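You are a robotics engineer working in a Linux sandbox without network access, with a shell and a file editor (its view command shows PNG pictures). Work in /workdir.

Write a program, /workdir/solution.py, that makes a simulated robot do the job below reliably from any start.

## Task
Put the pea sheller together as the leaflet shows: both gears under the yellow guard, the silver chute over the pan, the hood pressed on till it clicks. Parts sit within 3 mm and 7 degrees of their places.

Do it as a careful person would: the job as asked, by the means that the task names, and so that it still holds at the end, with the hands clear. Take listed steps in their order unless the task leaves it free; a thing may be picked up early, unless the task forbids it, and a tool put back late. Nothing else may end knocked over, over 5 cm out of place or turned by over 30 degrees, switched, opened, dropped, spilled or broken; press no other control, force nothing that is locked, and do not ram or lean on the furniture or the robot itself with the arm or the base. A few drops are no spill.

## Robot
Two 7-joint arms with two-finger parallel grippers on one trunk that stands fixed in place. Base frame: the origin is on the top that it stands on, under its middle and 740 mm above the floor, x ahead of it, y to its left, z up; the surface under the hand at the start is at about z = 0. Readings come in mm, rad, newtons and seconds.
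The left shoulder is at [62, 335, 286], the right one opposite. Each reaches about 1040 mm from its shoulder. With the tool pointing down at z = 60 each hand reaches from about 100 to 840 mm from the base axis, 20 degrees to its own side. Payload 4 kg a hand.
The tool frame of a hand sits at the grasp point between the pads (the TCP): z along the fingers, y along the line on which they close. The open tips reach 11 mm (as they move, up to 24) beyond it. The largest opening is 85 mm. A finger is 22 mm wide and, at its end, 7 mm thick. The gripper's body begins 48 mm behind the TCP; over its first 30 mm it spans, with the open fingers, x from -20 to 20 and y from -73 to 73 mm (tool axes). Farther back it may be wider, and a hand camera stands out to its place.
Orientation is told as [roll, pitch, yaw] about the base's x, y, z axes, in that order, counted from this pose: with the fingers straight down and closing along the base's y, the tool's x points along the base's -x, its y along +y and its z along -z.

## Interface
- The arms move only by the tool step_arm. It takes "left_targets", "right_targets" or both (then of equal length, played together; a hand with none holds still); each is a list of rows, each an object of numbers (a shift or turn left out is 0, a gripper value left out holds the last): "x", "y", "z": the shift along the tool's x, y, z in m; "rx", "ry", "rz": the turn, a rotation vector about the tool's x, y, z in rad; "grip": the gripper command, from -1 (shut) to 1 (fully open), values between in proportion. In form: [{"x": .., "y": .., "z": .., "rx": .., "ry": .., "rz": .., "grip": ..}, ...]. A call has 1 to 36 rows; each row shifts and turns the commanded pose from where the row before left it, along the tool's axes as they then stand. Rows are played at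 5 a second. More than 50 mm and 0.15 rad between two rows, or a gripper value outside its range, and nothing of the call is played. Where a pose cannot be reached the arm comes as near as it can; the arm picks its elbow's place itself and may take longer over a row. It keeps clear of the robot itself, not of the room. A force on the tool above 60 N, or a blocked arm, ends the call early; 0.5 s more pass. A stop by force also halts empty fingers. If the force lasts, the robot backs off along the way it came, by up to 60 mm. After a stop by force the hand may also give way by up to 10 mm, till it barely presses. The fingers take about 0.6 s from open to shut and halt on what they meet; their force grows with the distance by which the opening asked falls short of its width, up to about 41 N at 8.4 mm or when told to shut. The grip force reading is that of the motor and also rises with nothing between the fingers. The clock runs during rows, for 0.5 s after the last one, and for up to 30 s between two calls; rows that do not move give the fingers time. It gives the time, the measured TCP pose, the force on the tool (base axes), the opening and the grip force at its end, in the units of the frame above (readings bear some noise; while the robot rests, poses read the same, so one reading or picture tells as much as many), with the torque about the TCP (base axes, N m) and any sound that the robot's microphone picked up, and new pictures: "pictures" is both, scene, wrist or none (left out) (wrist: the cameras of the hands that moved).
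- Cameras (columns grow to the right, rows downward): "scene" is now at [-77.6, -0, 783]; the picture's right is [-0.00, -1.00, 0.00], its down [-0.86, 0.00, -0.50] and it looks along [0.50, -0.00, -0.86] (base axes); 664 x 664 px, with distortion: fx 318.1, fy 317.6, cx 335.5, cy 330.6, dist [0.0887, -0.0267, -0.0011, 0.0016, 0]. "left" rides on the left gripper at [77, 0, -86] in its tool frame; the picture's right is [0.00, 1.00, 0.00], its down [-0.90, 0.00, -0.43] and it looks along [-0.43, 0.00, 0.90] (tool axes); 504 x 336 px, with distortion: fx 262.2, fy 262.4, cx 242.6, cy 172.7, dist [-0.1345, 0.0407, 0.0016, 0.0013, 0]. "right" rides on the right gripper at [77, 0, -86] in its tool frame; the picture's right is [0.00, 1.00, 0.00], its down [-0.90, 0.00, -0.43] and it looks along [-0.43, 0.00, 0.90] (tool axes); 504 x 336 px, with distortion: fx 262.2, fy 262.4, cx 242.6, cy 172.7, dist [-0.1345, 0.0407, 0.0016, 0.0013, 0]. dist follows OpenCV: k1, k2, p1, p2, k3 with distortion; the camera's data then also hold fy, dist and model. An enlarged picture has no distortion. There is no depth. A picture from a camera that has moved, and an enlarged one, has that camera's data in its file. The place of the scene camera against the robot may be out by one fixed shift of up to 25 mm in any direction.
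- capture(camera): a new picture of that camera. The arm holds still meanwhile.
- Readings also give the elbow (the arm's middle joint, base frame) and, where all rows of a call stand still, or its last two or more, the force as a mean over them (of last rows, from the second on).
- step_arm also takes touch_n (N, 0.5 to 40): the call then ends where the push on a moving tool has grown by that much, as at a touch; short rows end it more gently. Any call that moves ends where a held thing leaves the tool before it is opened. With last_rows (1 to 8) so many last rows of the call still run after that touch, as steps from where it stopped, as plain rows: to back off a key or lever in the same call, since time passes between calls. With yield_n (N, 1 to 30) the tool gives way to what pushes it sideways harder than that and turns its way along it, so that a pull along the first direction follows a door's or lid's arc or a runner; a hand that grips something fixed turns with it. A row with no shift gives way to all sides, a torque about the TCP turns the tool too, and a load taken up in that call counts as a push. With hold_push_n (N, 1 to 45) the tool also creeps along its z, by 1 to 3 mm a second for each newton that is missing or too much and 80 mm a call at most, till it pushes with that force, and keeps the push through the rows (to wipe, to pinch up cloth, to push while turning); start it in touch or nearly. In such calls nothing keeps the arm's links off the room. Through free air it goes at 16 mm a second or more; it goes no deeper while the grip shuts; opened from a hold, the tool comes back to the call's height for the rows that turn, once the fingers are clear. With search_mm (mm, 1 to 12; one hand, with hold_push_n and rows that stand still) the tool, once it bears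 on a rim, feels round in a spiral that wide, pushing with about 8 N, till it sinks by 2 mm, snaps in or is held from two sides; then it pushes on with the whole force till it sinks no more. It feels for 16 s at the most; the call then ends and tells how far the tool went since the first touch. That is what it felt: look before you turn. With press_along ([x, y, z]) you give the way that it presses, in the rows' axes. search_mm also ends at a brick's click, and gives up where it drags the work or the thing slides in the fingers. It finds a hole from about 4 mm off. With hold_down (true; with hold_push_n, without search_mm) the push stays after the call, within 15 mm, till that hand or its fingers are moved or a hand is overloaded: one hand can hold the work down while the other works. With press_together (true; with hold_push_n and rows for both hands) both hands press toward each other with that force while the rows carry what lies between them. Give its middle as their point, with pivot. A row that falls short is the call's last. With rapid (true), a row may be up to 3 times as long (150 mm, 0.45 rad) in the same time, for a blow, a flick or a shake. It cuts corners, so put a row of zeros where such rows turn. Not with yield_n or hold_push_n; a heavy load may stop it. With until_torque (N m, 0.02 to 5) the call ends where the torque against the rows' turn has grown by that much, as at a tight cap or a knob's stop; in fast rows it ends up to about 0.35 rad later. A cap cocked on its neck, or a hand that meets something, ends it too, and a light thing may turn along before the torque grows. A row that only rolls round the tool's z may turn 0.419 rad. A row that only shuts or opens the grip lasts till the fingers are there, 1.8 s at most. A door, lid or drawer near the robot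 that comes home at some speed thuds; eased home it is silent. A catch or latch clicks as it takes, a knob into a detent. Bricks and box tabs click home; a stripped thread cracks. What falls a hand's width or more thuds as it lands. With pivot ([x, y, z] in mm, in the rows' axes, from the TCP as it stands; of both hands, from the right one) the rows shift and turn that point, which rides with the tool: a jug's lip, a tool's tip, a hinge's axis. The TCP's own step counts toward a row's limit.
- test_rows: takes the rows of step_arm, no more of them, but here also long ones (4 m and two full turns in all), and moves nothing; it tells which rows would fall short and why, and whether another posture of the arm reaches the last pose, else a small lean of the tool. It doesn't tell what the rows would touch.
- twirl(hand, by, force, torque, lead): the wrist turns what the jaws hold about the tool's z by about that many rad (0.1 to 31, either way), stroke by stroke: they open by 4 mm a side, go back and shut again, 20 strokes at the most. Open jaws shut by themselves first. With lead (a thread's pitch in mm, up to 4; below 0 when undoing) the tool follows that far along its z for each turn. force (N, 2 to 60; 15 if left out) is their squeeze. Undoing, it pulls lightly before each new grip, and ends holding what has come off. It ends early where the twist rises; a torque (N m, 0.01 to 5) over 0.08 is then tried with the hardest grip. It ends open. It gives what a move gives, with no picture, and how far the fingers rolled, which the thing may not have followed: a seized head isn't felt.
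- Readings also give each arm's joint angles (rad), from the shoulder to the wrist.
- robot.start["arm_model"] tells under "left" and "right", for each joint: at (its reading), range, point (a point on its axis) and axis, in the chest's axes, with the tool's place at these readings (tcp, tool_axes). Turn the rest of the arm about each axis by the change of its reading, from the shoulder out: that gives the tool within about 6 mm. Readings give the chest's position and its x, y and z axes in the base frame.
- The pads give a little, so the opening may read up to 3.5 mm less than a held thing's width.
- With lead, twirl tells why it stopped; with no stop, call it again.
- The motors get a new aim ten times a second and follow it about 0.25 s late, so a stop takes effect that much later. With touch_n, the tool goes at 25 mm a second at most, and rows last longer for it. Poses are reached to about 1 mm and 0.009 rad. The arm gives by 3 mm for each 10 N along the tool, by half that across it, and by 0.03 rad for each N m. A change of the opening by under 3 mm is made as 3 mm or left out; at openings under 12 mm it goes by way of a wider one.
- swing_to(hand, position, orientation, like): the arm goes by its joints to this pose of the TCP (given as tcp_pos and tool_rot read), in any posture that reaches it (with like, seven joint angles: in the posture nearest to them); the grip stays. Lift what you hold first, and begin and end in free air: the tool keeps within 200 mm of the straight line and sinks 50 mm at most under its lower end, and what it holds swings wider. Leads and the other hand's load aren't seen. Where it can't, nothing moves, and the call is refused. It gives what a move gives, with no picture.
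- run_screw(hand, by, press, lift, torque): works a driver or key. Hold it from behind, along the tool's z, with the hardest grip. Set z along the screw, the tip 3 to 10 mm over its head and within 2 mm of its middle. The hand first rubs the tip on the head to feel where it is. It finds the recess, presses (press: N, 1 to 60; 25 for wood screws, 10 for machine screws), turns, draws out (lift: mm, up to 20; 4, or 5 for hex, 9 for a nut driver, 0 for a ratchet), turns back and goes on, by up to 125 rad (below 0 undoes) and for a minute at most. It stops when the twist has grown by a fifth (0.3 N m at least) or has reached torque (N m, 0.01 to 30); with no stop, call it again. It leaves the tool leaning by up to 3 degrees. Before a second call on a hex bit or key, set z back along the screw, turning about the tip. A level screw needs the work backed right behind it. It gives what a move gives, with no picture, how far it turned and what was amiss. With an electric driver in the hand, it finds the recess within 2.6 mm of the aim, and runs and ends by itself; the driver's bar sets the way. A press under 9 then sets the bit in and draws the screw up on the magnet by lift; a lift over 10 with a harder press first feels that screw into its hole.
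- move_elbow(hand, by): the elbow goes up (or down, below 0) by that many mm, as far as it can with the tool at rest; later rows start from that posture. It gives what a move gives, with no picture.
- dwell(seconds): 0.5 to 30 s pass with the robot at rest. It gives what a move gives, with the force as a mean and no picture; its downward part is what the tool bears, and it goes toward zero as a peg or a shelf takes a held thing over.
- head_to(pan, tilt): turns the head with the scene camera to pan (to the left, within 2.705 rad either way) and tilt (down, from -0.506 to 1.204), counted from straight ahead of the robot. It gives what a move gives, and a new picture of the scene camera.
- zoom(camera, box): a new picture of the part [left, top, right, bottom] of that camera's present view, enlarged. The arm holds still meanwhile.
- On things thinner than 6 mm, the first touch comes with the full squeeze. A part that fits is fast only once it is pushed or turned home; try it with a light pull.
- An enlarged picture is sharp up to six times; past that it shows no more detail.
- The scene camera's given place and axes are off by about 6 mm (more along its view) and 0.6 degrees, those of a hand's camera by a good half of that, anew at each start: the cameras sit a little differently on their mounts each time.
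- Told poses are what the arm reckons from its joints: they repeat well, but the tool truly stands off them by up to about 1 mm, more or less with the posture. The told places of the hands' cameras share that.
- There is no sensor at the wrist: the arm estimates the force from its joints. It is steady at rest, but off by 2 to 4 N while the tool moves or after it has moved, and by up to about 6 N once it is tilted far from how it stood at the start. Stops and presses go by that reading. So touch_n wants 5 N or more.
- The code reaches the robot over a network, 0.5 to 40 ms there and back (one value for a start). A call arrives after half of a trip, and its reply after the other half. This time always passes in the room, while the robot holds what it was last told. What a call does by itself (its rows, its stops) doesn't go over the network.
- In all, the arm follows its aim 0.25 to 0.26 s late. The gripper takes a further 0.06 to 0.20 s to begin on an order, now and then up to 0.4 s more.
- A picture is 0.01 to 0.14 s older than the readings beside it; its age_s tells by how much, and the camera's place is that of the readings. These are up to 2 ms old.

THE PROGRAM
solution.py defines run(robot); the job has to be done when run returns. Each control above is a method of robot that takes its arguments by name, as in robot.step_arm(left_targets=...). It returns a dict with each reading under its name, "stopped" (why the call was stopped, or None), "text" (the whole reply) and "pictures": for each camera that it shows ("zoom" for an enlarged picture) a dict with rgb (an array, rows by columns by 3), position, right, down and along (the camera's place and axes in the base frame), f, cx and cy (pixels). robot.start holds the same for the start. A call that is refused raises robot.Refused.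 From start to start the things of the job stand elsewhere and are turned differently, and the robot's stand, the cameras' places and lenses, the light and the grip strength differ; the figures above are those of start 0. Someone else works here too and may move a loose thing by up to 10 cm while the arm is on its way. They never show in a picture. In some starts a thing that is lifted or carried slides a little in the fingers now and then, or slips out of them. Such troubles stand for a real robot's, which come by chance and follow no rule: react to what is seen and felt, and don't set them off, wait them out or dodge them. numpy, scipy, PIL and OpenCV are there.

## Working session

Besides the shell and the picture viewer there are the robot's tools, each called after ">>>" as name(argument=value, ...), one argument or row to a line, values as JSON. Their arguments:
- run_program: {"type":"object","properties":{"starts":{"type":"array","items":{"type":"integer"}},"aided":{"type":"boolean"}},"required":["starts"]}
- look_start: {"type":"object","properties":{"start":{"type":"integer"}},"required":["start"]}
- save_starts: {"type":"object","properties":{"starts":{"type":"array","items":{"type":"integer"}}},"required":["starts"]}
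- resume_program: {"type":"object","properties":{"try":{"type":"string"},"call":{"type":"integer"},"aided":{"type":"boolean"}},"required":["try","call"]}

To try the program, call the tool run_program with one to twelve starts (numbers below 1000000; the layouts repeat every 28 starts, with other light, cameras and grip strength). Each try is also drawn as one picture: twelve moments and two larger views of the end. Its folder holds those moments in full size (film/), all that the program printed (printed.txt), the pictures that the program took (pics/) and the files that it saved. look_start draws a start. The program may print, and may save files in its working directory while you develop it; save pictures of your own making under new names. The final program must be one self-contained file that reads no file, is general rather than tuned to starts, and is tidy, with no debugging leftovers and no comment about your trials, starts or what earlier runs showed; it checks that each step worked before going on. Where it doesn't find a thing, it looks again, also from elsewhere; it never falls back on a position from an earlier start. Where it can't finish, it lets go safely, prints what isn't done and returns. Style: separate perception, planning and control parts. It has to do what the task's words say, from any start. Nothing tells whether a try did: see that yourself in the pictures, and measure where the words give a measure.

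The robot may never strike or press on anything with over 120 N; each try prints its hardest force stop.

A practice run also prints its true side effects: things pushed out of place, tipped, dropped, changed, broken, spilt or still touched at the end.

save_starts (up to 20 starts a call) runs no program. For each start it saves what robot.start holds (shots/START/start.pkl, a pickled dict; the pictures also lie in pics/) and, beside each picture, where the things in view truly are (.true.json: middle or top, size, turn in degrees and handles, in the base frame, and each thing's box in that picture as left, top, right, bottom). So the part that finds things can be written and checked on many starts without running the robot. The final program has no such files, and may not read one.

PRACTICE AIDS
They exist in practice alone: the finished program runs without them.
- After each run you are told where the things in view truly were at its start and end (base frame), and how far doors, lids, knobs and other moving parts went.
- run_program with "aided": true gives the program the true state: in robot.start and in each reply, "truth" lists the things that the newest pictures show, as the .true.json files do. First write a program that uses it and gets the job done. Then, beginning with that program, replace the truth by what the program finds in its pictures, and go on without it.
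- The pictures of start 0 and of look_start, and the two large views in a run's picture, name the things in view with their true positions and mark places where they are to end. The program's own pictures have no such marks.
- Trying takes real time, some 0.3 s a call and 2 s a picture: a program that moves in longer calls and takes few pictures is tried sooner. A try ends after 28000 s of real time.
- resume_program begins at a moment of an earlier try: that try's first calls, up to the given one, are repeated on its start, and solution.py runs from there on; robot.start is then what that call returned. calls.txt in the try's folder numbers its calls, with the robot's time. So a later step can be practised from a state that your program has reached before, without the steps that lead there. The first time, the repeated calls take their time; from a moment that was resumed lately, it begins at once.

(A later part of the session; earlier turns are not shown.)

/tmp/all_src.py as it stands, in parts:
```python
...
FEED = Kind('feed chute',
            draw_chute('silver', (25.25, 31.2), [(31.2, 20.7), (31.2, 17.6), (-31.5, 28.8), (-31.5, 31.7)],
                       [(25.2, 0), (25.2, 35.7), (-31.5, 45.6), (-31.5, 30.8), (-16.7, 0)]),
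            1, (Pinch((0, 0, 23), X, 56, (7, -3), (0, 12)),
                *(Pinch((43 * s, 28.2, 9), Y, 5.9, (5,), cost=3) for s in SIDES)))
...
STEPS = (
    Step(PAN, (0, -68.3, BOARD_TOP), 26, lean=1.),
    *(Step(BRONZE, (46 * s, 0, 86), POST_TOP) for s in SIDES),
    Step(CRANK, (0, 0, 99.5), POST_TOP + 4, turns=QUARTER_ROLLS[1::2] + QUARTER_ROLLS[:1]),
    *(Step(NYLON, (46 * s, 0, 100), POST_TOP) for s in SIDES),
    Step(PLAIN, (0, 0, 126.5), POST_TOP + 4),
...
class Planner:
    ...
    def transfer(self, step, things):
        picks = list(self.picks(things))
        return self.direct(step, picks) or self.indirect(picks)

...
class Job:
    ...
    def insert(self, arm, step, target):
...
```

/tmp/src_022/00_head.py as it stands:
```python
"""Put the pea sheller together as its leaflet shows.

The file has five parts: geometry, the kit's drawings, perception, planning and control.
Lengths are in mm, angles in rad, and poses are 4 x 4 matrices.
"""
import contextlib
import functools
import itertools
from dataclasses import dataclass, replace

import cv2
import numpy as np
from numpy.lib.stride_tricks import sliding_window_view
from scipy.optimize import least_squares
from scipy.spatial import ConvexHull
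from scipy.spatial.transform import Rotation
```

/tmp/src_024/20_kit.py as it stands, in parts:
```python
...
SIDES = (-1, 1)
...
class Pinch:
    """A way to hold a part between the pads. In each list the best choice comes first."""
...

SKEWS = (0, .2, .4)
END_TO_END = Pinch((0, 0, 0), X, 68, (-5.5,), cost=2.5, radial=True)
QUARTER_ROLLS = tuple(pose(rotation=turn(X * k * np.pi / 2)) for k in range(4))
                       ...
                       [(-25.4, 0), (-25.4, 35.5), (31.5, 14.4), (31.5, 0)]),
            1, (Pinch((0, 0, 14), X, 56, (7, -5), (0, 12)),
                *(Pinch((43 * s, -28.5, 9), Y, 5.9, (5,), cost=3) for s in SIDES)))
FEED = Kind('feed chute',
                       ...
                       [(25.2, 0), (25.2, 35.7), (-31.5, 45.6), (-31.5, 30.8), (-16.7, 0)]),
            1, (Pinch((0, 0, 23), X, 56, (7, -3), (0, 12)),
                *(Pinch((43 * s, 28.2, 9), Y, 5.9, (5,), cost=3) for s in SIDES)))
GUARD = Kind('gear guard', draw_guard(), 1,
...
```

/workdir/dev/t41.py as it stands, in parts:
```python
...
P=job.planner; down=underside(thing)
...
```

```bash
cd /workdir; sed -n 1,310p src/60_job.py
```

```text
# =============================================================================================
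# The job
# =============================================================================================

class Stuck(Exception):
    """The job can't go on."""


class Mover:
    """Takes the hands from place to place, and notices when that fails."""

    def __init__(self, rig, planner):
        self.rig, self.planner = rig, planner
        self.fall = None        # where a part was last lost from the fingers

    def check_load(self, arm):
        if arm.load and arm.width < arm.load.width - 4.2:
            name, arm.load, self.fall = arm.load.kind.name, None, arm.tool[:3, 3]
            raise Setback(f'the {name} slipped out of the fingers')

    def follow(self, arm, path, stride=47):
        arrived = self.rig.travel(arm, path, stride)
        if self.rig.blocked:
            self.planner.leeway = -12
        self.check_load(arm)
        if not arrived:
            raise Setback(f'the {arm.name} hand fell short of where it was sent')

    def try_going(self, arm, goals):
        """Go to the first of these poses to which there is a way; that pose, or None."""
        for goal in goals:
            path = self.planner.route(arm, goal)
            if path:
                self.follow(arm, path)
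                return goal
        return None

    def go(self, arm, *goals):
        """Go to one of these poses, if need be by way of home; that pose."""
        goal = self.try_going(arm, goals)
        if goal is None and not arm.at_home:
            self.park(arm)
            goal = self.try_going(arm, goals)
        if goal is None:
            raise Setback(f'the {arm.name} hand has no clear way')
        return goal

    def park(self, arm):
        if arm.at_home:
            return
        path = self.planner.way_home(arm)
        if not path:
            raise Setback(f'the {arm.name} hand has no clear way home')
        self.follow(arm, path)
        self.rig.swing(arm, arm.home, arm.ready)
        self.check_load(arm)
        if not arm.at_home and self.try_going(arm, [arm.home]) is None:
            raise Setback(f'the {arm.name} arm could not swing home')

    def clear_way_for(self, arm):
        for other in self.rig.arms:
            if other is not arm:
                self.park(other)


class Scout:
    """Finds out where things are, and keeps the bench's record of them true."""

    def __init__(self, mover, cameras, bench):
        self.mover, self.planner, self.arms = mover, mover.planner, mover.rig.arms
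        self.cameras, self.bench = cameras, bench
        self.calibrated = []
        self.mirages = []       # the kind and the place of each sighting that a closer look disproved
        self.lots = np.random.default_rng(0)

    def in_reach(self, points):
        reach = np.min([np.linalg.norm(points[:, :2] - arm.chain.shoulder[:2], axis=1) for arm in self.arms], axis=0)
        return (reach < 1080) & (points[:, 0] > -80)

    def overview(self):
        for arm in self.arms:
            self.mover.park(arm)
        return self.cameras.overview()

    def first_views(self):
        """The table as the head sees it, and then as each hand does from high above."""
        yield self.overview()
        for arm in self.arms:
            self.mover.clear_way_for(arm)
            ahead = np.array([450, .3 * arm.chain.shoulder[1], 0])
            if self.mover.try_going(arm, self.planner.lookouts(arm, ahead, 520, [(1.6, 0), (.4, 0)])) is not None:
                yield self.cameras.all_round(arm)

    def find_frame(self):
        for view in self.first_views():
            self.find_leaflet(view)
            for frame in discover(view, {FRAME: 1}, lambda kind, points: self.in_reach(points)):
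                self.bench.frame = Body(FRAME.shape, planar(*frame.pose[:2, 3], yaw_of(frame.pose)))
                self.bench.ground += footprint(self.bench.frame)
                return True
        raise Setback('the frame is not in sight')

    def find_leaflet(self, view):
        at = discover_leaflet(view, self.in_reach)
        if at is not None:
            self.bench.loose = [thing for thing in self.bench.loose if thing.kind is not LEAFLET]
            self.bench.loose.append(Thing(LEAFLET.shape, planar(*at[:2, 3], yaw_of(at)), 8, LEAFLET))

    def circle(self, arm, body, height, distance):
        """Take a hand round a body, halting at up to four sides; each time, the point at which its camera aims."""
        self.mover.clear_way_for(arm)
        for bearing, tilt in ((.5, 0), (1.6, .3), (2.7, -.2), (3.8, .1)):
            bearings = itertools.product((bearing, bearing - .35, bearing + .35), (tilt, tilt - .3, tilt + .3))
            middle = np.r_[body.pose[:2, 3], height]
            if self.mover.try_going(arm, self.planner.lookouts(arm, middle, distance, bearings)) is not None:
                yield middle

    def calibrate(self, arm):
        """Look at the frame from all sides, to learn where it is and how the hand's camera sits on its mount."""
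        frame, views = self.bench.frame, []
        for middle in self.circle(arm, frame, 72, 290):
            views.append(self.cameras.close_up(arm, [middle], 135, but=frame))
            if not self.calibrated and len(views) == 1:
                seen = locate_near(views[0], FRAME, frame.pose, 50)
                if seen.score < SURE:
                    views.clear()
                    continue
                correction = planar(*seen.pose[:2, 3], yaw_of(seen.pose)) @ inverse(frame.pose)
                for body in self.bench.bodies():
                    body.pose = correction @ body.pose
        spread = (2, 2, .3, .002, .002, .003) if self.calibrated else (6, 6, .3, .002, .002, .03)
        at, error, score = calibrate(views, frame.pose, spread) if len(views) > 1 else (None, None, 0)
        if score < SURE:
            raise Setback(f"the {arm.name} hand's camera could not be checked against the frame")
        self.cameras.errors[arm.name] = self.cameras.errors[arm.name] @ error
        if not self.calibrated:
            frame.pose = at
        arm.correct((frame.pose - at)[:3, 3])
        self.calibrated.append(arm)
        return True

    def correct_overview(self, view):
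        """Correct the scene camera's pose by where it shows the frame."""
        frame = self.bench.frame.pose
        view.hiders += self.bench.seated
        seen = locate_near(view, FRAME, frame, 50)
        if seen.score > SURE - .15:
            error = inverse(view.camera) @ frame @ inverse(seen.pose) @ view.camera
            self.cameras.errors['scene'] = self.cameras.errors['scene'] @ error
            view.camera = view.camera @ error
        view.hiders.append(Body(FRAME.shape, frame, 2))

    def take_stock(self, view):
        """Check the known things against a view, and look in it for those that are missing."""
        fixed, things, claims = view.hiders, list(self.bench.loose), []
        for thing in things:
            view.hiders = fixed + [other for other in things if other is not thing]
            level = thing.kind is not LEAFLET and not thing.astray
            seen = level and refine(view, thing.shape, thing.pose, lying_spread(thing.kind), 3)
            if seen and seen.shown > .6:
                self.bench.loose.remove(thing)
                if seen.score > SURE - .08:
                    claims.append((thing.kind, replace(seen, pose=thing.pose, score=seen.score + .08)))
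        view.hiders = fixed + [Body(thing.shape, thing.pose, max(4, thing.blur)) for thing in self.bench.loose]
        for kinds in ((REST,), PARTS):
            self.look_for(view, kinds, claims=[claim for claim in claims if claim[0] in kinds])

    def look_for(self, view, kinds, **options):
        """Enter in the record the missing things of these kinds that a view shows on the table."""
        def allowed(kind, points):
            fooled = sum(np.linalg.norm(points[:, :2] - spot[:2], axis=1) < 25
                         for other, spot in self.mirages if other is kind)
            return (fooled < 2) & self.in_reach(points) & ~self.bench.on_board(points)
        for thing in discover(view, {kind: self.bench.missing(kind) for kind in kinds}, allowed, **options):
            self.bench.add(thing.kind, thing.pose)

    def survey(self):
        view = self.overview()
        self.correct_overview(view)
        self.find_leaflet(view)
        self.take_stock(view)
        return view

    def search(self, view, kinds, looks):
        """Find the missing parts of these kinds, lying in any way: in an overview, and then with the hands'
        cameras, first at hidden places and where one fell."""
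        grid = np.stack(np.meshgrid(np.arange(0, 1060, 30.), np.arange(-600, 500, 30.), 20.), axis=-1).reshape(-1, 3)
        grid = grid[self.in_reach(grid) & (self.bench.within_table(grid) > -110)]
        grid = grid[[min(body.clearance(point[None]) for body in view.hiders) > 0 for point in grid]]
        need = np.where(view.shows(grid), .1, 1)
        if self.mover.fall is not None:
            need *= .05 + np.exp(-np.sum((grid - self.mover.fall)[:, :2] ** 2, axis=1) / 220 ** 2)
        for looks_left in range(looks, -1, -1):
            self.look_for(view, kinds, anyhow=True)
            if not any(self.bench.missing(kind) for kind in kinds):
                return
            if looks_left:
                arm, seen = self.go_looking(grid, need)
                need[seen] *= .15
                view = self.cameras.all_round(arm)
                view.hiders += [self.bench.frame, *self.bench.seated]
                self.take_stock(view)
        self.mirages.clear()

    def go_looking(self, grid, need):
        """Take a hand to where it sees the most of the points that need a look; the arm, and those points."""
        options, bodies = [], self.bench.bodies() + [Body(HEAD_POST, np.eye(4))] + [arm.foot for arm in self.arms]
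        for arm, target in itertools.product(self.arms, thinned(grid[need > .5 * need.max()], 12)):
            for tool in self.planner.lookouts(arm, target, 330, [(.4, 0), (1.6, 0), (3.1, 0), (3.1, .6)]):
                local = apply(inverse(tool @ arm.mount), grid)
                seen = np.all(np.abs(local[:, :2]) < local[:, 2:] * (.75, .45), axis=1) & (local[:, 2] < 520)
                if self.planner.strain(arm, tool) < np.inf and seen.any():
                    seen[seen] = in_sight(grid[seen], apply(tool, arm.mount[:3, 3]), bodies)
                    options.append((need[seen].sum(), arm, tool, seen))
        for _, arm, tool, seen in sorted(options, key=lambda option: -option[0]):
            self.mover.clear_way_for(arm)
            if self.mover.try_going(arm, [tool]) is not None:
                return arm, seen
        raise Setback('there is nowhere left to look from')

    def look_closely(self, arm, thing):
        """Find a thing exactly, from a hand that stands before it."""
        kind = thing.kind
        view = self.cameras.close_up(arm, apply(thing.pose, kind.shape.verts), 24, but=thing)
        if thing.astray:
            seen = locate(view, kind.shape, [thing.pose], 5, (2, 2, 1, .02, .02, .02))
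        else:
            seen = locate_afresh(view, kind, thing.pose)
        if seen.score < SURE - .15 * thing.astray:
            self.doubt(arm, thing)
            raise Setback(f'the {kind.name} is not where it was seen')
        thing.pose = right_way_round(view, kind, seen).pose

    def check_grip(self, arm, also=()):
        """See how the part sits in the fingers; the view in which that was seen, with some other points."""
        load = arm.load
        view = self.cameras.close_up(arm, np.vstack([apply(arm.held().pose, load.kind.shape.verts), *also]), 14)
        seen = locate_held(view, load.kind, arm.tool, load.grip)
        if seen.score < SURE - .1:
            raise Setback(f'the {load.kind.name} is not seen in the fingers')
        load.grip = inverse(arm.tool) @ seen.pose
        view.hiders.append(arm.held())
        return view

    def check_aim(self, arm, step):
        """See the held part and its seat in one picture, and correct the arm's reckoning by it."""
        frame = self.bench.frame
        seat = apply(frame.pose, step.seat)
        view = self.check_grip(arm, [seat + 45 * way for way in (X, -X, Y, -Y)])
        view.hiders.remove(frame)
        seen = refine(view, FRAME.shape, frame.pose, (1.5, 1.5, .4, .002, .002, .003), 2.6)
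        if seen.shown > .1 and seen.score > SURE * ramp(seen.shown, .05, .3):
            arm.correct(seat - apply(seen.pose, step.seat))

    def face(self, arm, points, but=None):
        """Take a hand to where its camera sees the most of these points."""
        bodies, bearings = self.bench.bodies(but), itertools.product(np.arange(8) * np.pi / 4, (0, .35, -.35))
        tools = self.planner.lookouts(arm, points.mean(0), 230, bearings)
        self.mover.clear_way_for(arm)
        self.mover.go(arm, *sorted(tools, key=lambda at: -in_sight(points, apply(at, arm.mount[:3, 3]), bodies).sum()))

    def inspect(self, thing):
        """Find a thing and its neighbours exactly, with whichever hand gets a view of them."""
        for arm in sorted(self.arms, key=lambda arm: abs(np.linalg.norm(thing.centre - arm.chain.shoulder) - 600)):
            try:
                self.face(arm, apply(thing.pose, thinned(thing.shape.points, 150)), but=thing)
            except Setback:
                continue
            self.look_closely(arm, thing)
            view = self.cameras.close_up(arm, [thing.centre], ELBOW_ROOM)
            for other in self.bench.loose:
                near = 0 < np.linalg.norm(other.centre - thing.centre) < ELBOW_ROOM
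                if near and other.kind is not LEAFLET and not other.astray:
                    view.hiders.remove(other)
                    seen = locate_near(view, other.kind, other.pose, 10)
                    other.pose = seen.pose if seen.score > CLEAR else other.pose
                    view.hiders.append(other)
            return

    def check_seat(self, arm, step):
        """Whether a part that was felt to go home is in its seat; one that is plainly caught above it counts as
        loose again. The first look is from where the hand is."""
        seat, shape = self.bench.seat(step), step.kind.shape
        for from_here in (True, False):
            if not from_here:
                self.face(arm, apply(seat, thinned(shape.points, 150)))
            seen = locate_seated(self.cameras.close_up(arm, apply(seat, shape.verts), 20), step.kind, seat)
            if self.bench.holds(step, seen.pose, 4.5) and seen.score > SURE - .08:
                break
        else:
            if seen.score > SURE + .15:
                self.bench.add(step.kind, seen.pose, astray=True)
                return False
        self.bench.fill(step)
        return True

    def doubt(self, arm, thing):
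        """Forget a thing that wasn't as it was seen. If it lay astray, or has misled before, look all round there."""
        again = any(kind is thing.kind and np.linalg.norm(spot - thing.centre) < 25 for kind, spot in self.mirages)
        self.bench.loose.remove(thing)
        self.mirages.append((thing.kind, thing.centre))
        if again or thing.astray:
            self.hunt(arm, thing, [thing.kind])

    def hunt(self, arm, body, kinds):
        """Look from all sides for missing parts of these kinds, lying in any way round where a body is or was, and
        then whether the parts that only stand in a low rim have been knocked out of it."""
        centre, height = np.r_[body.pose[:2, 3], 72], 95 if body is self.bench.frame else body.centre[2]
```

```bash
cd /workdir; sed -n 310,600p src/60_job.py; cat src/00_head.py; cat dev/t41.py dev/odd.py dev/odd.sh
```

```text
        centre, height = np.r_[body.pose[:2, 3], 72], 95 if body is self.bench.frame else body.centre[2]
        views = [self.cameras.in_detail(arm, middle, 140) for middle in self.circle(arm, body, height, 310)]
        if len(views) < 2:
            return
        for kind in kinds:
            self.fish(Dragnet(views, kind, centre, self.bench.bodies(), self.lots))
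        for step in STEPS:
            thing = self.bench.sitter(step)
            if thing and step.kind in (PAN, GUARD):
                self.recheck(Dragnet(views, step.kind, centre, self.bench.bodies(thing), self.lots), step)

    def fish(self, net):
        """Enter in the record what a dragnet finds, which may have dropped into a seat or be caught above it."""
        steps = [step for step in STEPS if step.kind is net.kind and not self.bench.sitter(step)]
        seen = net.haul([shifted(self.bench.seat(step), Z * height) for step in steps for height in range(0, 65, 4)])
        if seen.score > SURE + .05:
            filled = [step for step in steps if self.bench.holds(step, seen.pose)]
            if filled:
                self.bench.fill(filled[0])
            else:
                self.bench.add(net.kind, seen.pose, astray=not net.kind.lies_flat(seen.pose))

    def recheck(self, net, step):
        """Take a part off the record of seated ones if the views plainly show it elsewhere, or its seat empty."""
        home = net.fitted(step.kind.shape, self.bench.seat(step))
        if home.shown < .25 or (home.score > SURE and self.bench.holds(step, home.pose)):
            return
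        seen = net.haul([home.pose])
        if seen.score > SURE + .1 and not self.bench.holds(step, seen.pose):
            self.bench.unseat(step, seen.pose)
        elif seen.score < SURE - .1:
            self.bench.seated.remove(self.bench.sitter(step))

    def track_down(self, kind):
        """Find a missing part about the frame or, failing that, anywhere on the table."""
        self.hunt(self.lots.choice(self.arms), self.bench.frame, [kind])
        if self.bench.missing(kind):
            self.search(self.survey(), [kind], 10)


class Job:
    """Handles the parts, step by step."""

    def __init__(self, robot):
        self.rig = Rig(robot)
        self.arms = self.rig.arms
        self.bench = Bench(self.arms)
        self.planner = Planner(self.arms, self.bench, self.rig.reaches)
        self.mover = Mover(self.rig, self.planner)
        self.scout = Scout(self.mover, Cameras(self.rig, self.bench), self.bench)
        self.checked_fall = None

    def busy_arm(self):
        """The arm that is away from home, if one is."""
        return min(self.arms, key=lambda arm: arm.at_home)

    def approach(self, plan, things):
        """Bring a hand before one of these things and find it exactly; how 'plan' goes on from there, if at all."""
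        for _ in range(4):
            transfer = plan(things)
            if transfer is None:
                return None
            arm, things = transfer.arm, [transfer.thing]
            self.mover.clear_way_for(arm)
            self.rig.open_to(arm, transfer.opening)
            self.mover.follow(arm, transfer.path)
            self.scout.look_closely(arm, transfer.thing)
            transfer = plan(things)
            if transfer and transfer.arm is arm and len(transfer.path) == 1:
                return transfer
        return None

    def next_move(self, step):
        """Stand ready to take a step's part or, if it can't be come at, to take a neighbour out of its way."""
        known, plan = self.bench.known(step.kind), functools.partial(self.planner.transfer, step)
        things = [thing for thing in known if self.bench.on_board(thing.centre)] or known
        transfer = self.approach(plan, things)
        if not transfer:
            self.scout.inspect(things[0])
            transfer = self.approach(plan, things)
        if not transfer:
            neighbours = [other for other in self.bench.loose if other is not things[0] and other.kind in PARTS
                          and np.linalg.norm(other.centre - things[0].centre) < ELBOW_ROOM + other.shape.radius / 2]
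            transfer = self.approach(functools.partial(self.planner.clearing, things[0]), neighbours)
        if not transfer:
            self.scout.doubt(self.busy_arm(), things[0])
            raise Setback(f'there is no way to take the {step.kind.name}')
        return transfer

    def pick(self, transfer):
        arm, thing, grasp = transfer.arm, transfer.thing, transfer.grasp
        tool, width = thing.pose @ grasp.closing, grasp.pinch.width
        self.rig.open_to(arm, transfer.opening)
        self.mover.follow(arm, [backed(tool, LOOK_BACK - 15)], 30)
        if not self.rig.feel(arm, tool, 5, 8):
            self.give_up(transfer, f'the fingers touched something at the {thing.kind.name}')
        self.rig.set_jaws(arm, max(width - thing.kind.squeeze, .3))
        if not width - 4 < arm.width < width + 2.5:
            self.give_up(transfer, f'the fingers did not close on the {thing.kind.name}')
        self.bench.take(thing)
        arm.load = Load(thing.kind, inverse(grasp.held), width)
        self.mover.follow(arm, [shifted(arm.tool, shift) for shift in transfer.lift], 10)

    def give_up(self, transfer, reason):
        """Draw back from a grasp that has failed."""
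        arm, thing = transfer.arm, transfer.thing
        self.rig.open_to(arm, transfer.opening)
        self.rig.travel(arm, [backed(thing.pose @ transfer.grasp.closing, LOOK_BACK)], 15)
        self.scout.doubt(arm, thing)
        raise Setback(reason)

    def release(self, arm, spare, *retreat):
        """Open by that much, and go through these poses."""
        self.rig.set_jaws(arm, arm.load.width + spare)
        arm.load = None
        self.rig.travel(arm, list(retreat), 20)

    def lay_down(self, arm, spot):
        kind = arm.load.kind
        self.mover.go(arm, shifted(spot.release @ inverse(arm.load.grip), 25 * Z))
        with contextlib.suppress(Setback):
            self.scout.check_grip(arm)
        tool = spot.release @ inverse(arm.load.grip)
        if angle_between(tool, arm.tool) < .5 and height_of(tool, arm.load.width) > -5:
            self.mover.follow(arm, [shifted(tool, 15 * Z)], 20)
        lowest = min(apply(arm.held().pose, kind.shape.verts)[:, 2].min() + 1, height_of(arm.tool, arm.load.width) - 1)
        self.rig.feel(arm, shifted(arm.tool, -Z * lowest), 3, 7)
        self.mover.check_load(arm)
        self.release(arm, 20, backed(arm.tool, 30), shifted(backed(arm.tool, 30), 35 * Z))
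        self.bench.add(kind, spot.rest)

    def put_back(self, arm):
        """Lay down what the hand holds, wherever there is room."""
        spot = self.planner.way_down(arm)
        if not spot:
            self.mover.park(arm)
            spot = self.planner.way_down(arm)
        if not spot:
            raise Setback(f'there is no room to lay the {arm.load.kind.name} down')
        self.lay_down(arm, spot)

    def line_up(self, arm, step):
        """Hold the part right over its seat; the tool's pose when the part is seated."""
        hover = Z * (step.mouth + HOVER - step.seat[2])
        for _ in range(5):
            self.scout.check_aim(arm, step)
            held = inverse(arm.load.grip)
            target = min(self.planner.seat_poses(step), key=lambda at: angle_between(at @ held, arm.tool))
            if step.kind in (CRANK, PLAIN):
                roll = rotvec_of((target @ held)[:3, :3] @ arm.tool[:3, :3].T) @ target[:3, 0]
                target = target @ pose(rotation=turn(-X * roll))
            tool = target @ held
            if not self.planner.can_seat(arm, step, target, held, arm.load.width, 0):
                raise Setback(f'the {step.kind.name} sits badly in the fingers')
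            if gap_between(shifted(tool, hover), arm.tool) < 5 and angle_between(tool, arm.tool) < .07:
                return tool
            self.mover.go(arm, shifted(tool, hover))
        raise Setback(f"the {step.kind.name} won't keep still in the fingers")

    def lower(self, arm, step, tool):
        """Lower the part by feel; whether it got down to its seat. One that only grazed a chamfer goes on at the
        second try."""
        def short():
            self.mover.check_load(arm)
            return arm.tool[2, 3] - tool[2, 3] - step.drop > 2.5
        bottom = shifted(tool, Z * (step.drop or -1))
        if not self.rig.feel(arm, bottom, 3.5, 11) and short():
            self.rig.feel(arm, bottom, 3.5, 11)
        for _ in range(2):
            if short() and not step.drop:
                self.rig.probe(arm)
        return not short()

    def insert(self, arm, step, target):
        depth = step.mouth - step.seat[2]
        self.mover.go(arm, shifted(target @ inverse(arm.load.grip), Z * (depth + HOVER)))
        for offset in ((0, 0), (0, 0), (1.2, 0), (-1.2, 0)):
            tool = shifted(self.line_up(arm, step), self.bench.frame.pose[:3, :2] @ offset)
            self.mover.follow(arm, [shifted(tool, Z * (depth + 4))], 8)
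            if self.lower(arm, step, tool):
                return self.release(arm, 8, shifted(arm.tool, 15 * Z), shifted(arm.tool, max(depth + 35, 60) * Z))
            self.mover.follow(arm, [shifted(arm.tool, Z * (depth + HOVER - (arm.tool - tool)[2, 3]))], 10)
        raise Setback(f"the {step.kind.name} doesn't go down into its seat")

    def place(self, step):
        """Take a part to its seat, or to a better place on the table; whether it is then seated."""
        if self.bench.missing(step.kind):
            self.scout.track_down(step.kind)
        if self.bench.sitter(step):
            return True
        if not self.bench.known(step.kind):
            raise Setback(f'no {step.kind.name} is to be found')
        transfer = self.next_move(step)
        self.pick(transfer)
        if transfer.laying:
            self.lay_down(transfer.arm, transfer.laying)
            return False
        self.rig.heard = ''
        self.insert(transfer.arm, step, transfer.target)
        if not self.scout.check_seat(transfer.arm, step):
            raise Setback(f'the {step.kind.name} is caught above its seat')
        return True

    def press_home(self, step):
        """Press on the hood's handle with shut fingertips, harder and harder, until it clicks."""
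        arm, frame = self.busy_arm(), self.bench.frame.pose
        top = apply(frame, step.seat + Z * (HOOD.shape.hi[2] + tip_reach(0)))
        tools = [pose(top + 25 * Z, frame[:3, :3] @ turn(Z * k * np.pi / 2) @ TOOL_DOWN) for k in range(4)]
        self.rig.set_jaws(arm, 0)
        above = self.mover.go(arm, *sorted(tools, key=lambda tool: abs(spin_between(arm.tool, tool))))
        self.rig.feel(arm, shifted(above, -28 * Z), 3, 6)
        if abs(arm.tool[2, 3] - top[2]) < 4:
            for newtons in (15, 25, 35, 45):
                if not self.rig.heard_click():
                    self.rig.press(arm, newtons)
            if not self.rig.heard_click():
                self.rig.play(arm, between(arm.aim, shifted(arm.aim, -4.5 * Z), 1))
        self.rig.travel(arm, [shifted(arm.tool, 85 * Z)], 15)
        self.rig.set_jaws(arm, 50)
        if not self.rig.heard_click():
            self.bench.unseat(step, self.bench.seat(step))
            raise Setback('the hood did not click')

    def attempt(self, step):
        """Make one move toward doing a step, or an earlier one that has come undone; whether all these are done."""
        undone = [other for other in STEPS[:STEPS.index(step) + 1] if not self.bench.sitter(other)]
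        if undone and not (self.place(undone[0]) and len(undone) == 1):
            return False
        if step.kind is HOOD and not self.rig.heard_click():
            self.press_home(step)
        return True

    def recover(self):
        for arm in self.arms:
            if arm.load:
                self.put_back(arm)
        fall, frame = self.mover.fall, self.bench.frame
        if fall is not self.checked_fall and np.linalg.norm((fall - frame.pose[:3, 3])[:2]) < 220:
            self.checked_fall = fall
            self.scout.hunt(self.busy_arm(), frame, self.bench.lost())
        if self.scout.calibrated:
            self.scout.survey()

    def persist(self, tries, action, *arguments):
        """Repeat an action until it says that it is done, recovering from setbacks."""
        trouble = None
        for _ in range(tries):
            try:
                if trouble:
                    self.recover()
                trouble = None
                if action(*arguments):
                    return
            except Setback as setback:
                print(f'Setback: {setback}.')
                trouble = setback
        raise Stuck(trouble or 'it takes too many moves')

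    def prepare(self):
        self.persist(2, self.scout.find_frame)
        for arm in self.arms:
            self.persist(3, self.scout.calibrate, arm)
        with contextlib.suppress(Setback):
            self.scout.search(self.scout.survey(), PARTS, 4)

    def fit(self, step):
        self.persist(12, self.attempt, step)

    def wind_up(self):
        """Lay down whatever is still held, and take the hands away."""
        for arm in sorted(self.arms, key=lambda arm: arm.at_home):
            for _ in range(3):
                with contextlib.suppress(Setback):
                    if arm.load:
                        self.put_back(arm)
                    self.mover.park(arm)


def run(robot):
    job = Job(robot)
    try:
        job.prepare()
        for step in STEPS:
            job.fit(step)
        print('The pea sheller is put together, and its hood has clicked.')
    except Stuck as trouble:
        undone = [step.kind.name for step in STEPS if not job.bench.sitter(step)]
        print(f'Stopped, as {trouble}. Not in place:', ', '.join(undone))
    job.wind_up()
"""Put the pea sheller together as its leaflet shows.

The file has six parts: geometry, the kit's drawings, perception, planning, control, and the job that joins them.
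Lengths are in mm, angles in rad, and poses are 4 x 4 matrices.
"""
import contextlib
import functools
import itertools
from dataclasses import dataclass, replace

import cv2
import numpy as np
from numpy.lib.stride_tricks import sliding_window_view
from scipy.optimize import least_squares
from scipy.spatial import ConvexHull
from scipy.spatial.transform import Rotation

from mock import *
from cases import cases,_load
run='029_start225'
S=next(_load(f'/workdir/runs/{run}/state10.pkl')); st=pickle.load(open(f'/workdir/runs/{run}/start.pkl','rb'))
c=[c for c in cases(run,['locate_afresh']) if c[1]==315][0]; at=c[3].pose
rob=Mock(1,st); job=Job(rob); b=job.bench
_,frame,b.loose,b.seated,ground,_=S; b.frame=Body(frame.shape,frame.pose); b.ground=list(ground)
b.loose=[t for t in b.loose if t.kind is not FEED]; b.add(FEED,at); thing=b.loose[-1]
for a in job.arms: job.mover.park(a)
P=job.planner; down=underside(thing)
print('down',np.round(down,2),'downs',np.round(FEED.downs,2).tolist()); print(at)
G=grasps_of(FEED,down); print(len(G),'grasps',{FEED.pinches.index(g.pinch) for g in G})
import collections
picks=list(P.picks([thing])); print(len(picks),'picks',collections.Counter((p[1].name,FEED.pinches.index(p[3].pinch)) for p in picks))
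for cost,arm,t,g in picks:
    L=layings_after(FEED,down,g); tool=t.pose@g.closing
    print(arm.name,FEED.pinches.index(g.pinch),f'lean {np.degrees(lean_of(tool)):.0f}',tool[:3,2],'layings',[(np.round(l.down,1).tolist(),round(l.cost,1)) for l in L],'hold',P.can_hold(arm,tool,P.obstacles(arm,t)),'open',P.opening_for(arm,t,g))
"""each kind in each of its odd poses, at random places of the real layouts: can the mock job seat it?"""
from mock import *
from stress import make
for seed in eval(sys.argv[1]):
    rng=np.random.default_rng(seed); out=[]; lib.print=lambda *a:out.append(' '.join(map(str,a)))
    n=seed%28; rob=Mock(n,real_state(n)[1]); j=Job(rob); install(j,rob,n,False); j.prepare(); b=j.bench; res=[]
    fixed=[Body(HEAD_POST,np.eye(4))]+[a.foot for a in j.arms]
    for i,step in enumerate(STEPS):
        t=b.known(step.kind)[0]; odd=[k for k,d in enumerate(t.kind.downs) if t.kind.readiness(d)<.99]
        twins=b.known(step.kind)[1:]
        if odd and STEPS[i-1].kind is not step.kind:
            k=odd[(seed//2+i)%len(odd)]
            for _ in range(200):
                c=t.centre[:2]+rng.normal(size=2)*50; at=t.kind.resting(t.kind.downs[k],*c,rng.random()*6.3); pts=apply(at,feelers(t.shape,600)); me=Body(t.shape,at)
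                if b.within_table(c[None])[0]>-25 and all(o.clearance(pts)>3 and me.clearance(apply(o.pose,feelers(o.shape,300)))>3 for o in b.bodies(t)+fixed) and not b.on_board(me.centre): t.pose=at; b._outlines={}; break
            for x in twins: x.kind=Kind('x',x.shape,downs=(-Z,)); x.was=step.kind
            b.missing=lambda k:0; t1=time.process_time(); j.log.clear(); at=t.pose; state=lib._plain((0,b.frame,[x for x in b.loose if x not in twins],b.seated,np.array(b.ground)))
            try: j.persist(7,j.attempt,step); ok=True
            except Stuck as e: ok=False
            for x in twins: x.kind=x.was
            if not ok or len(j.log)>4: res.append(f"\n   {'ok' if ok else 'FAIL'} {step.kind.name} d{k} {apply(at,t.shape.centre).round()} {' '.join(x[6:] for x in j.log)} {out[-1][9:60] if out else ''}")
            else: res.append(f'{step.kind.name[:3]}{k}:{len(j.log)}'+(f'({time.process_time()-t1:.0f}s)' if time.process_time()-t1>25 else ''))
            out.clear()
            if ok: continue
            f=open(f'/tmp/stress_{seed}_{i}.state','wb'); lib._P(f).dump(state); f.close()
            for a in j.arms: a.load=None; j.rig.settle(a)
            t=([x for x in b.known(step.kind) if x not in twins]+[None])[0]
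        if t: b.take(t)
        b.fill(step)
    print(seed,*sorted(res,key=lambda s:s[0]=='\n'),flush=True)
export OMP_NUM_THREADS=1 OPENBLAS_NUM_THREADS=1; cd /workdir/dev; rm -f /tmp/stress_*
(python odd.py "list($1)[0::2]" > /tmp/a.txt 2>&1 & python odd.py "list($1)[1::2]" > /tmp/b.txt 2>&1; wait); cat /tmp/a.txt /tmp/b.txt
```

```bash
cd /workdir; cp -r src /tmp/src_029; python - <<'E'
import sys; sys.path.insert(0,'/workdir/dev'); from ed import *
sub('20_kit.py', """            1, (Pinch((0, 0, 14), X, 56, (7, -5), (0, 12)),
                *(Pinch((43 * s, -28.5, 9), Y, 5.9, (5,), cost=3) for s in SIDES)))""",
"""            1, (Pinch((0, 0, 14), X, 56, (7, -5), (0, 12)), *bar_pinches(-28.5)))""")
sub('20_kit.py', """            1, (Pinch((0, 0, 23), X, 56, (7, -3), (0, 12)),
                *(Pinch((43 * s, 28.2, 9), Y, 5.9, (5,), cost=3) for s in SIDES)))""",
"""            1, (Pinch((0, 0, 23), X, 56, (7, -3), (0, 12)), *bar_pinches(28.2)))""")
sub('20_kit.py', """SKEWS = (0, .2, .4)
""", """def bar_pinches(y):
    \"\"\"The ways to hold a chute by an end of its bar.\"\"\"
    return [Pinch((43 * s, y, 8.8), axis, width, (5,), cost=cost)
            for axis, width, cost in ((Y, 5.9, 3), (Z, 17.6, 3.5)) for s in SIDES]


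SKEWS = (0, .2, .4)
""")
E
sed -i 's/j.rig.settle(a)/j.rig.swing(a,a.home,a.ready)/' dev/odd.py
cat dev/build.sh; sed -n 1,200p dev/mock.py
```

```text
# build.sh [debug [RESUME [LAST]]]
cd /workdir; cat src/*.py > solution.py
if [ -n "$1" ]; then printf "\nRESUME = ${2:-None}\nLAST = ${3:-None}\nDROPS = ${DROPS:-0}\n" >> solution.py; cat dev/debug.py >> solution.py; fi
python -c "import ast;ast.parse(open('/workdir/solution.py').read())" && wc -l solution.py
from lib import *
import lib, traceback
from colours2 import KN,truth_pose
LAY=pickle.load(open('/workdir/dev/layouts.pkl','rb'))
class Mock:
    class Refused(Exception): pass
    def __init__(s,n,st=None):
        s.start=st or pickle.load(open(f'/workdir/shots/{n}/start.pkl','rb')); s.arms={h:Arm(h,s.start) for h in HANDS}; s.t=0; s.calls=0; s.tests=0; s.swings=0; s.job=None; s.minclear=99
        for a in s.arms.values(): a.tool=a.chain.forward(a.joints)[0]
    def reply(s):
        r=dict(stopped=None,text='',t=s.t)
        for h,a in s.arms.items():
            r.update({h+'_tcp_pos':a.tool[:3,3],h+'_tool_rot':Rotation.from_matrix(a.tool[:3,:3]@TOOL_DOWN.T).as_euler('xyz'),h+'_joint angles':a.joints,h+'_gripper_width':a.width,h+'_force':[0,0,0],h+'_grip_force':0})
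        return r
    def step_arm(s,left_targets=None,right_targets=None,**kw):
        s.calls+=1; n=0
        for h,rows in (('left',left_targets),('right',right_targets)):
            a=s.arms[h]; T=a.tool; assert rows is None or 0<len(rows)<=36; n=max(n,len(rows or []))
            for r in rows or []:
                d=np.array([r.get(k,0) for k in('x','y','z','rx','ry','rz')])*[1000,1000,1000,1,1,1]
                assert np.linalg.norm(d[:3])<=50 and np.linalg.norm(d[3:])<=.15,d
                if 'grip' in r: a.width=(r['grip']+1)*42.5; a.width=max(a.width,getattr(s,'block',0)); s.t+=.4
                if np.abs(d).max()>0:
                    T=T@nudge(d); q=a.chain.follow(a.joints,T)
                    if q is None: print('   MOCK: out of reach',h,a.joints,T[:3,3])
                    else: a.joints,a.tool=q,T
        s.t+=.2*n+.5
        return s.reply()
    def swing_to(s,hand,position,orientation,like):
        a=s.arms[hand]; s.swings+=1; a.joints=np.array(like); a.tool=a.chain.forward(a.joints)[0]; s.t+=5; return s.reply()
    def test_rows(s,**kw): s.tests+=1; return dict(text='every row is in reach')
def real_state(n):
    """the latest real survey of a layout"""
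    from cases import _load
    for f in sorted(glob.glob('/workdir/runs/*/state0.pkl'),reverse=True):
        if int(f.split('start')[1].split('/')[0])%28==n: return next(_load(f)),pickle.load(open(f.replace('state0','start'),'rb'))
    return None,None
def resurvey(n):
    """state of the latest real run of a layout, with the survey done anew by the present code"""
    f=f'/tmp/resurvey{n}.pkl'
    from cases import _load
    if os.path.exists(f): return next(_load(f))
def install(job,rob,n,verbose):
    L=LAY[n]; b=job.bench; sc=job.scout; S=resurvey(n) or real_state(n)[0]
    def find_frame():
        sc.overview(); b.frame=Body(FRAME.shape,S[1].pose if S else planar(*L['frame'])); b.ground+=list(apply(b.frame.pose,FRAME.shape.prisms[0].verts)[:,:2])
        lt=[t for t in L['things'] if t['name']=='leaflet']; l=L['leaflet']
        if S: b.loose+=[t for t in S[2] if t.kind is LEAFLET]
        elif lt: b.loose.append(Thing(LEAFLET.shape,planar(*lt[0]['centre'][:2],np.radians(lt[0]['yaw'])),6,LEAFLET))
        else: b.loose.append(Thing(LEAFLET.shape,planar(*l[:2,3],yaw_of(l)) if l is not None and l[1,3]>150 and n!=24 else planar(*((570,-385,-1.57) if n==7 else (818,280,.1) if n==24 else (740,330,0))),6,LEAFLET))
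        return True
    def survey():
        sc.overview()
        if len(b.loose)<3 and not b.seated:
            for t in (S[2] if S else []):
                if t.kind is not LEAFLET: b.add(t.kind,t.pose)
            for t in L['things']:
                if KN[t['name']] in PARTS and (not S or (b.missing(KN[t['name']]) and all(np.linalg.norm(x.centre-t['centre'])>15 for x in b.loose))): b.add(KN[t['name']],truth_pose(t))
            for r in L['rest'] if not S else []: b.add(REST,r)
    sc.find_frame=find_frame; sc.survey=survey; sc.search=lambda *a:None
    class V: pass
    def view(*a,**k): v=V(); v.hiders=b.bodies(); return v
    sc.cameras.overview=sc.cameras.close_up=view
    lib.locate_near=lambda v,k,at,r:Sighting(at,1,1); lib.calibrate=lambda v,f,s:(f,np.eye(4),1); lib.likelihood=lambda k,s:s.score; lib.locate_lying=lambda *a:Sighting(np.eye(4))
    lib.right_way_round=lambda v,k,s:s; lib.locate_held=lambda v,k,t,g:Sighting(t@g,1,1); lib.refine=lambda v,s,g,*a:Sighting(g,1,1); lib.locate_seated=lambda v,k,at:Sighting(at,1,1)
    job.rig.press=lambda a,n:setattr(job.rig,'heard','snap')
    pick=job.pick
    def p2(tr):
        rob.block=tr.grasp.pinch.width; t=tr.thing.pose@tr.grasp.closing
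        job.log.append(f"{tr.thing.kind.name[:5]}:{tr.arm.name[0]}{np.degrees(lean_of(t)):.0f}"+('' if not tr.laying else '*%.0f/%.0f'%(np.degrees(lean_of(tr.target@tr.grasp.held)),np.degrees(angle_between(tr.target,tr.laying.rest))))+(f"p{tr.thing.kind.pinches.index(tr.grasp.pinch)}" if tr.grasp.pinch is not tr.thing.kind.pinches[0] else '')+(f"s{angle_between(tr.grasp.held,tr.grasp.closing):.1f}" if angle_between(tr.grasp.held,tr.grasp.closing)>.05 else ''))
        if verbose: print(job.log[-1],tr.opening,t[:3,3],tr.arm.joints,'t',rob.t,'cpu',time.process_time())
        pick(tr); rob.block=0
    job.pick=p2; job.log=[]
if __name__=='__main__':
  for n in eval(sys.argv[1]):
    rob=Mock(n,real_state(n)[1]); t0=time.process_time(); out=[]; J=lib.Job
    def mk(r):
        j=J(r); install(j,r,n,len(sys.argv)>2); rob.job=j; return j
    lib.Job=mk; lib.print=lambda *a:(out.append(' '.join(map(str,a))) or (len(sys.argv)>2 and print(*a))) if 'put together' not in str(a[0]) else None
    try: lib.run(rob)
    except Exception: out.append(traceback.format_exc()[-900:])
    lib.Job=J
    print(n,f'sim {rob.t:.0f} cpu {time.process_time()-t0:.0f} calls {rob.calls} tests {rob.tests} sw {rob.swings}',' '.join(rob.job.log),'|',*dict.fromkeys(out),flush=True)
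```

```bash
cd /workdir; cat dev/lib.py | head -30; sh dev/build.sh; cd dev; cat >> t41.py <<'E'
T=P.transfer(STEPS[10],[thing]); print(T and (T.arm.name,FEED.pinches.index(T.grasp.pinch),T.laying and np.round(T.laying.down,2), T.target[:3,3]))
E
python t41.py 2>&1 | tail -50 | cut -c1-250
```

```text
import sys,glob,pickle,json,time; sys.path.insert(0,'/workdir/dev')
import os
src=''.join(open(f).read() for f in sorted(glob.glob('/workdir/src/*.py')))
open('/tmp/all_src.py','w').write(src)
exec(compile(src,'/tmp/all_src.py','exec'))
from show import grid
np.set_printoptions(precision=2,suppress=True,linewidth=200)
2779 solution.py
left 4 lean 35 [ 0.57 -0.11 -0.82] layings [([-0.0, -0.0, -1.0], np.float64(-3.1)), ([0.9, -0.5, -0.2], np.float64(3.4))] hold False open None
left 1 lean 51 [ 0.52 -0.58 -0.63] layings [([0.9, -0.5, -0.2], np.float64(4.4)), ([0.9, -0.5, -0.2], np.float64(4.4))] hold False open None
right 1 lean 51 [ 0.52 -0.58 -0.63] layings [([0.9, -0.5, -0.2], np.float64(4.4)), ([0.9, -0.5, -0.2], np.float64(4.4))] hold False open None
left 1 lean 51 [ 0.52 -0.58 -0.63] layings [([0.9, -0.5, -0.2], np.float64(4.4)), ([0.9, -0.5, -0.2], np.float64(4.4))] hold False open None
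right 1 lean 51 [ 0.52 -0.58 -0.63] layings [([0.9, -0.5, -0.2], np.float64(4.4)), ([0.9, -0.5, -0.2], np.float64(4.4))] hold False open None
left 2 lean 51 [ 0.52 -0.58 -0.63] layings [([0.9, -0.5, -0.2], np.float64(4.5)), ([0.9, -0.5, -0.2], np.float64(4.5))] hold False open None
right 2 lean 51 [ 0.52 -0.58 -0.63] layings [([0.9, -0.5, -0.2], np.float64(4.5)), ([0.9, -0.5, -0.2], np.float64(4.5))] hold False open None
left 2 lean 51 [ 0.52 -0.58 -0.63] layings [([0.9, -0.5, -0.2], np.float64(4.5)), ([0.9, -0.5, -0.2], np.float64(4.5))] hold False open None
right 2 lean 51 [ 0.52 -0.58 -0.63] layings [([0.9, -0.5, -0.2], np.float64(4.5)), ([0.9, -0.5, -0.2], np.float64(4.5))] hold False open None
left 3 lean 46 [ 0.71 -0.06 -0.7 ] layings [([-0.0, -0.0, -1.0], np.float64(-3.7)), ([0.9, -0.5, -0.2], np.float64(3.6))] hold False open None
left 3 lean 46 [-0.66 -0.26 -0.7 ] layings [([-0.0, -0.0, -1.0], np.float64(-2.4)), ([0.9, -0.5, -0.2], np.float64(3.6)), ([-0.0, -0.9, -0.5], np.float64(-2.1))] hold True open 39.6
right 3 lean 46 [-0.66 -0.26 -0.7 ] layings [([-0.0, -0.0, -1.0], np.float64(-2.4)), ([0.9, -0.5, -0.2], np.float64(3.6)), ([-0.0, -0.9, -0.5], np.float64(-2.1))] hold True open 39.6
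left 3 lean 46 [-0.66 -0.26 -0.7 ] layings [([-0.0, -0.0, -1.0], np.float64(-2.4)), ([0.9, -0.5, -0.2], np.float64(3.6)), ([-0.0, -0.9, -0.5], np.float64(-2.1))] hold True open 39.6
right 3 lean 46 [-0.66 -0.26 -0.7 ] layings [([-0.0, -0.0, -1.0], np.float64(-2.4)), ([0.9, -0.5, -0.2], np.float64(3.6)), ([-0.0, -0.9, -0.5], np.float64(-2.1))] hold True open 39.6
left 3 lean 46 [ 0.71 -0.06 -0.7 ] layings [([-0.0, -0.0, -1.0], np.float64(-3.7)), ([0.9, -0.5, -0.2], np.float64(3.6))] hold False open None
left 4 lean 46 [ 0.71 -0.06 -0.7 ] layings [([-0.0, -0.0, -1.0], np.float64(-3.4)), ([0.9, -0.5, -0.2], np.float64(3.6))] hold False open None
left 4 lean 46 [-0.66 -0.26 -0.7 ] layings [([-0.0, -0.0, -1.0], np.float64(-2.4)), ([0.9, -0.5, -0.2], np.float64(3.6)), ([-0.0, -0.9, -0.5], np.float64(-2.1))] hold True open None
right 4 lean 46 [-0.66 -0.26 -0.7 ] layings [([-0.0, -0.0, -1.0], np.float64(-2.4)), ([0.9, -0.5, -0.2], np.float64(3.6)), ([-0.0, -0.9, -0.5], np.float64(-2.1))] hold True open None
left 4 lean 46 [-0.66 -0.26 -0.7 ] layings [([-0.0, -0.0, -1.0], np.float64(-2.4)), ([0.9, -0.5, -0.2], np.float64(3.6)), ([-0.0, -0.9, -0.5], np.float64(-2.1))] hold True open None
right 4 lean 46 [-0.66 -0.26 -0.7 ] layings [([-0.0, -0.0, -1.0], np.float64(-2.4)), ([0.9, -0.5, -0.2], np.float64(3.6)), ([-0.0, -0.9, -0.5], np.float64(-2.1))] hold True open None
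left 4 lean 46 [ 0.71 -0.06 -0.7 ] layings [([-0.0, -0.0, -1.0], np.float64(-3.4)), ([0.9, -0.5, -0.2], np.float64(3.6))] hold False open None
left 1 lean 60 [ 0.48 -0.72 -0.5 ] layings [([0.9, -0.5, -0.2], np.float64(5.4)), ([0.9, -0.5, -0.2], np.float64(5.4))] hold False open None
right 1 lean 60 [ 0.48 -0.72 -0.5 ] layings [([0.9, -0.5, -0.2], np.float64(5.4)), ([0.9, -0.5, -0.2], np.float64(5.4))] hold False open None
left 1 lean 60 [ 0.48 -0.72 -0.5 ] layings [([0.9, -0.5, -0.2], np.float64(5.4)), ([0.9, -0.5, -0.2], np.float64(5.4))] hold False open None
right 1 lean 60 [ 0.48 -0.72 -0.5 ] layings [([0.9, -0.5, -0.2], np.float64(5.4)), ([0.9, -0.5, -0.2], np.float64(5.4))] hold False open None
left 2 lean 60 [ 0.48 -0.72 -0.5 ] layings [([0.9, -0.5, -0.2], np.float64(5.5)), ([0.9, -0.5, -0.2], np.float64(5.5))] hold False open None
right 2 lean 60 [ 0.48 -0.72 -0.5 ] layings [([0.9, -0.5, -0.2], np.float64(5.5)), ([0.9, -0.5, -0.2], np.float64(5.5))] hold False open None
left 3 lean 56 [ 0.83 -0.01 -0.56] layings [([-0.0, -0.0, -1.0], np.float64(-3.7)), ([0.9, -0.5, -0.2], np.float64(4.4)), ([0.9, -0.5, -0.2], np.float64(4.3))] hold False open None
left 3 lean 56 [-0.79 -0.25 -0.56] layings [([-0.0, -0.0, -1.0], np.float64(-2.2)), ([0.9, -0.5, -0.2], np.float64(4.4)), ([0.9, -0.5, -0.2], np.float64(4.4)), ([-0.0, -0.9, -0.5], np.float64(-2.2))] hold True open 39.6
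right 3 lean 56 [-0.79 -0.25 -0.56] layings [([-0.0, -0.0, -1.0], np.float64(-2.2)), ([0.9, -0.5, -0.2], np.float64(4.4)), ([0.9, -0.5, -0.2], np.float64(4.4)), ([-0.0, -0.9, -0.5], np.float64(-2.2))] hold True open 39.6
left 3 lean 56 [-0.79 -0.25 -0.56] layings [([-0.0, -0.0, -1.0], np.float64(-2.2)), ([0.9, -0.5, -0.2], np.float64(4.4)), ([0.9, -0.5, -0.2], np.float64(4.4)), ([-0.0, -0.9, -0.5], np.float64(-2.2))] hold True open 39.6
right 3 lean 56 [-0.79 -0.25 -0.56] layings [([-0.0, -0.0, -1.0], np.float64(-2.2)), ([0.9, -0.5, -0.2], np.float64(4.4)), ([0.9, -0.5, -0.2], np.float64(4.4)), ([-0.0, -0.9, -0.5], np.float64(-2.2))] hold True open 39.6
left 3 lean 56 [ 0.83 -0.01 -0.56] layings [([-0.0, -0.0, -1.0], np.float64(-3.7)), ([0.9, -0.5, -0.2], np.float64(4.4)), ([0.9, -0.5, -0.2], np.float64(4.3))] hold False open None
left 4 lean 56 [-0.79 -0.25 -0.56] layings [([-0.0, -0.0, -1.0], np.float64(-2.2)), ([0.9, -0.5, -0.2], np.float64(4.4)), ([0.9, -0.5, -0.2], np.float64(4.4)), ([-0.0, -0.9, -0.5], np.float64(-2.2))] hold True open None
right 4 lean 56 [-0.79 -0.25 -0.56] layings [([-0.0, -0.0, -1.0], np.float64(-2.2)), ([0.9, -0.5, -0.2], np.float64(4.4)), ([0.9, -0.5, -0.2], np.float64(4.4)), ([-0.0, -0.9, -0.5], np.float64(-2.2))] hold True open None
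left 4 lean 56 [ 0.83 -0.01 -0.56] layings [([-0.0, -0.0, -1.0], np.float64(-3.3)), ([0.9, -0.5, -0.2], np.float64(4.4)), ([0.9, -0.5, -0.2], np.float64(4.3))] hold False open None
left 1 lean 69 [ 0.43 -0.83 -0.36] layings [] hold False open None
right 1 lean 69 [ 0.43 -0.83 -0.36] layings [] hold False open None
left 1 lean 69 [ 0.43 -0.83 -0.36] layings [] hold False open None
right 1 lean 69 [ 0.43 -0.83 -0.36] layings [] hold False open None
left 3 lean 67 [ 0.92  0.04 -0.4 ] layings [([-0.0, -0.0, -1.0], np.float64(-3.7)), ([0.9, -0.5, -0.2], np.float64(6.1)), ([0.9, -0.5, -0.2], np.float64(5.5))] hold False open None
left 3 lean 67 [-0.89 -0.23 -0.4 ] layings [([-0.0, -0.0, -1.0], np.float64(-2.2)), ([0.9, -0.5, -0.2], np.float64(6.1)), ([0.9, -0.5, -0.2], np.float64(6.1)), ([-0.0, -0.9, -0.5], np.float64(-2.2))] hold True open 39.6
right 3 lean 67 [-0.89 -0.23 -0.4 ] layings [([-0.0, -0.0, -1.0], np.float64(-2.2)), ([0.9, -0.5, -0.2], np.float64(6.1)), ([0.9, -0.5, -0.2], np.float64(6.1)), ([-0.0, -0.9, -0.5], np.float64(-2.2))] hold True open 39.6
left 3 lean 67 [-0.89 -0.23 -0.4 ] layings [([-0.0, -0.0, -1.0], np.float64(-2.2)), ([0.9, -0.5, -0.2], np.float64(6.1)), ([0.9, -0.5, -0.2], np.float64(6.1)), ([-0.0, -0.9, -0.5], np.float64(-2.2))] hold True open 39.6
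right 3 lean 67 [-0.89 -0.23 -0.4 ] layings [([-0.0, -0.0, -1.0], np.float64(-2.2)), ([0.9, -0.5, -0.2], np.float64(6.1)), ([0.9, -0.5, -0.2], np.float64(6.1)), ([-0.0, -0.9, -0.5], np.float64(-2.2))] hold True open 39.6
left 3 lean 67 [ 0.92  0.04 -0.4 ] layings [([-0.0, -0.0, -1.0], np.float64(-3.7)), ([0.9, -0.5, -0.2], np.float64(6.1)), ([0.9, -0.5, -0.2], np.float64(5.5))] hold False open None
left 4 lean 67 [-0.89 -0.23 -0.4 ] layings [([-0.0, -0.0, -1.0], np.float64(-2.2)), ([0.9, -0.5, -0.2], np.float64(6.1)), ([0.9, -0.5, -0.2], np.float64(6.1)), ([-0.0, -0.9, -0.5], np.float64(-2.2))] hold False open None
right 4 lean 67 [-0.89 -0.23 -0.4 ] layings [([-0.0, -0.0, -1.0], np.float64(-2.2)), ([0.9, -0.5, -0.2], np.float64(6.1)), ([0.9, -0.5, -0.2], np.float64(6.1)), ([-0.0, -0.9, -0.5], np.float64(-2.2))] hold False open None
left 4 lean 67 [ 0.92  0.04 -0.4 ] layings [([-0.0, -0.0, -1.0], np.float64(-2.7)), ([0.9, -0.5, -0.2], np.float64(6.1)), ([0.9, -0.5, -0.2], np.float64(5.5))] hold False open None
('left', 3, array([-0., -0., -1.]), array([ 353.98, -256.41,   20.94]))
```

```bash
cd /workdir; time sh dev/odd.sh "range(0,16)" 2>&1 | cut -c1-260
```

```text
Still running in the background as job /tmp/bash_jobs.1000/39b2b686a536 (pid 14911).
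```

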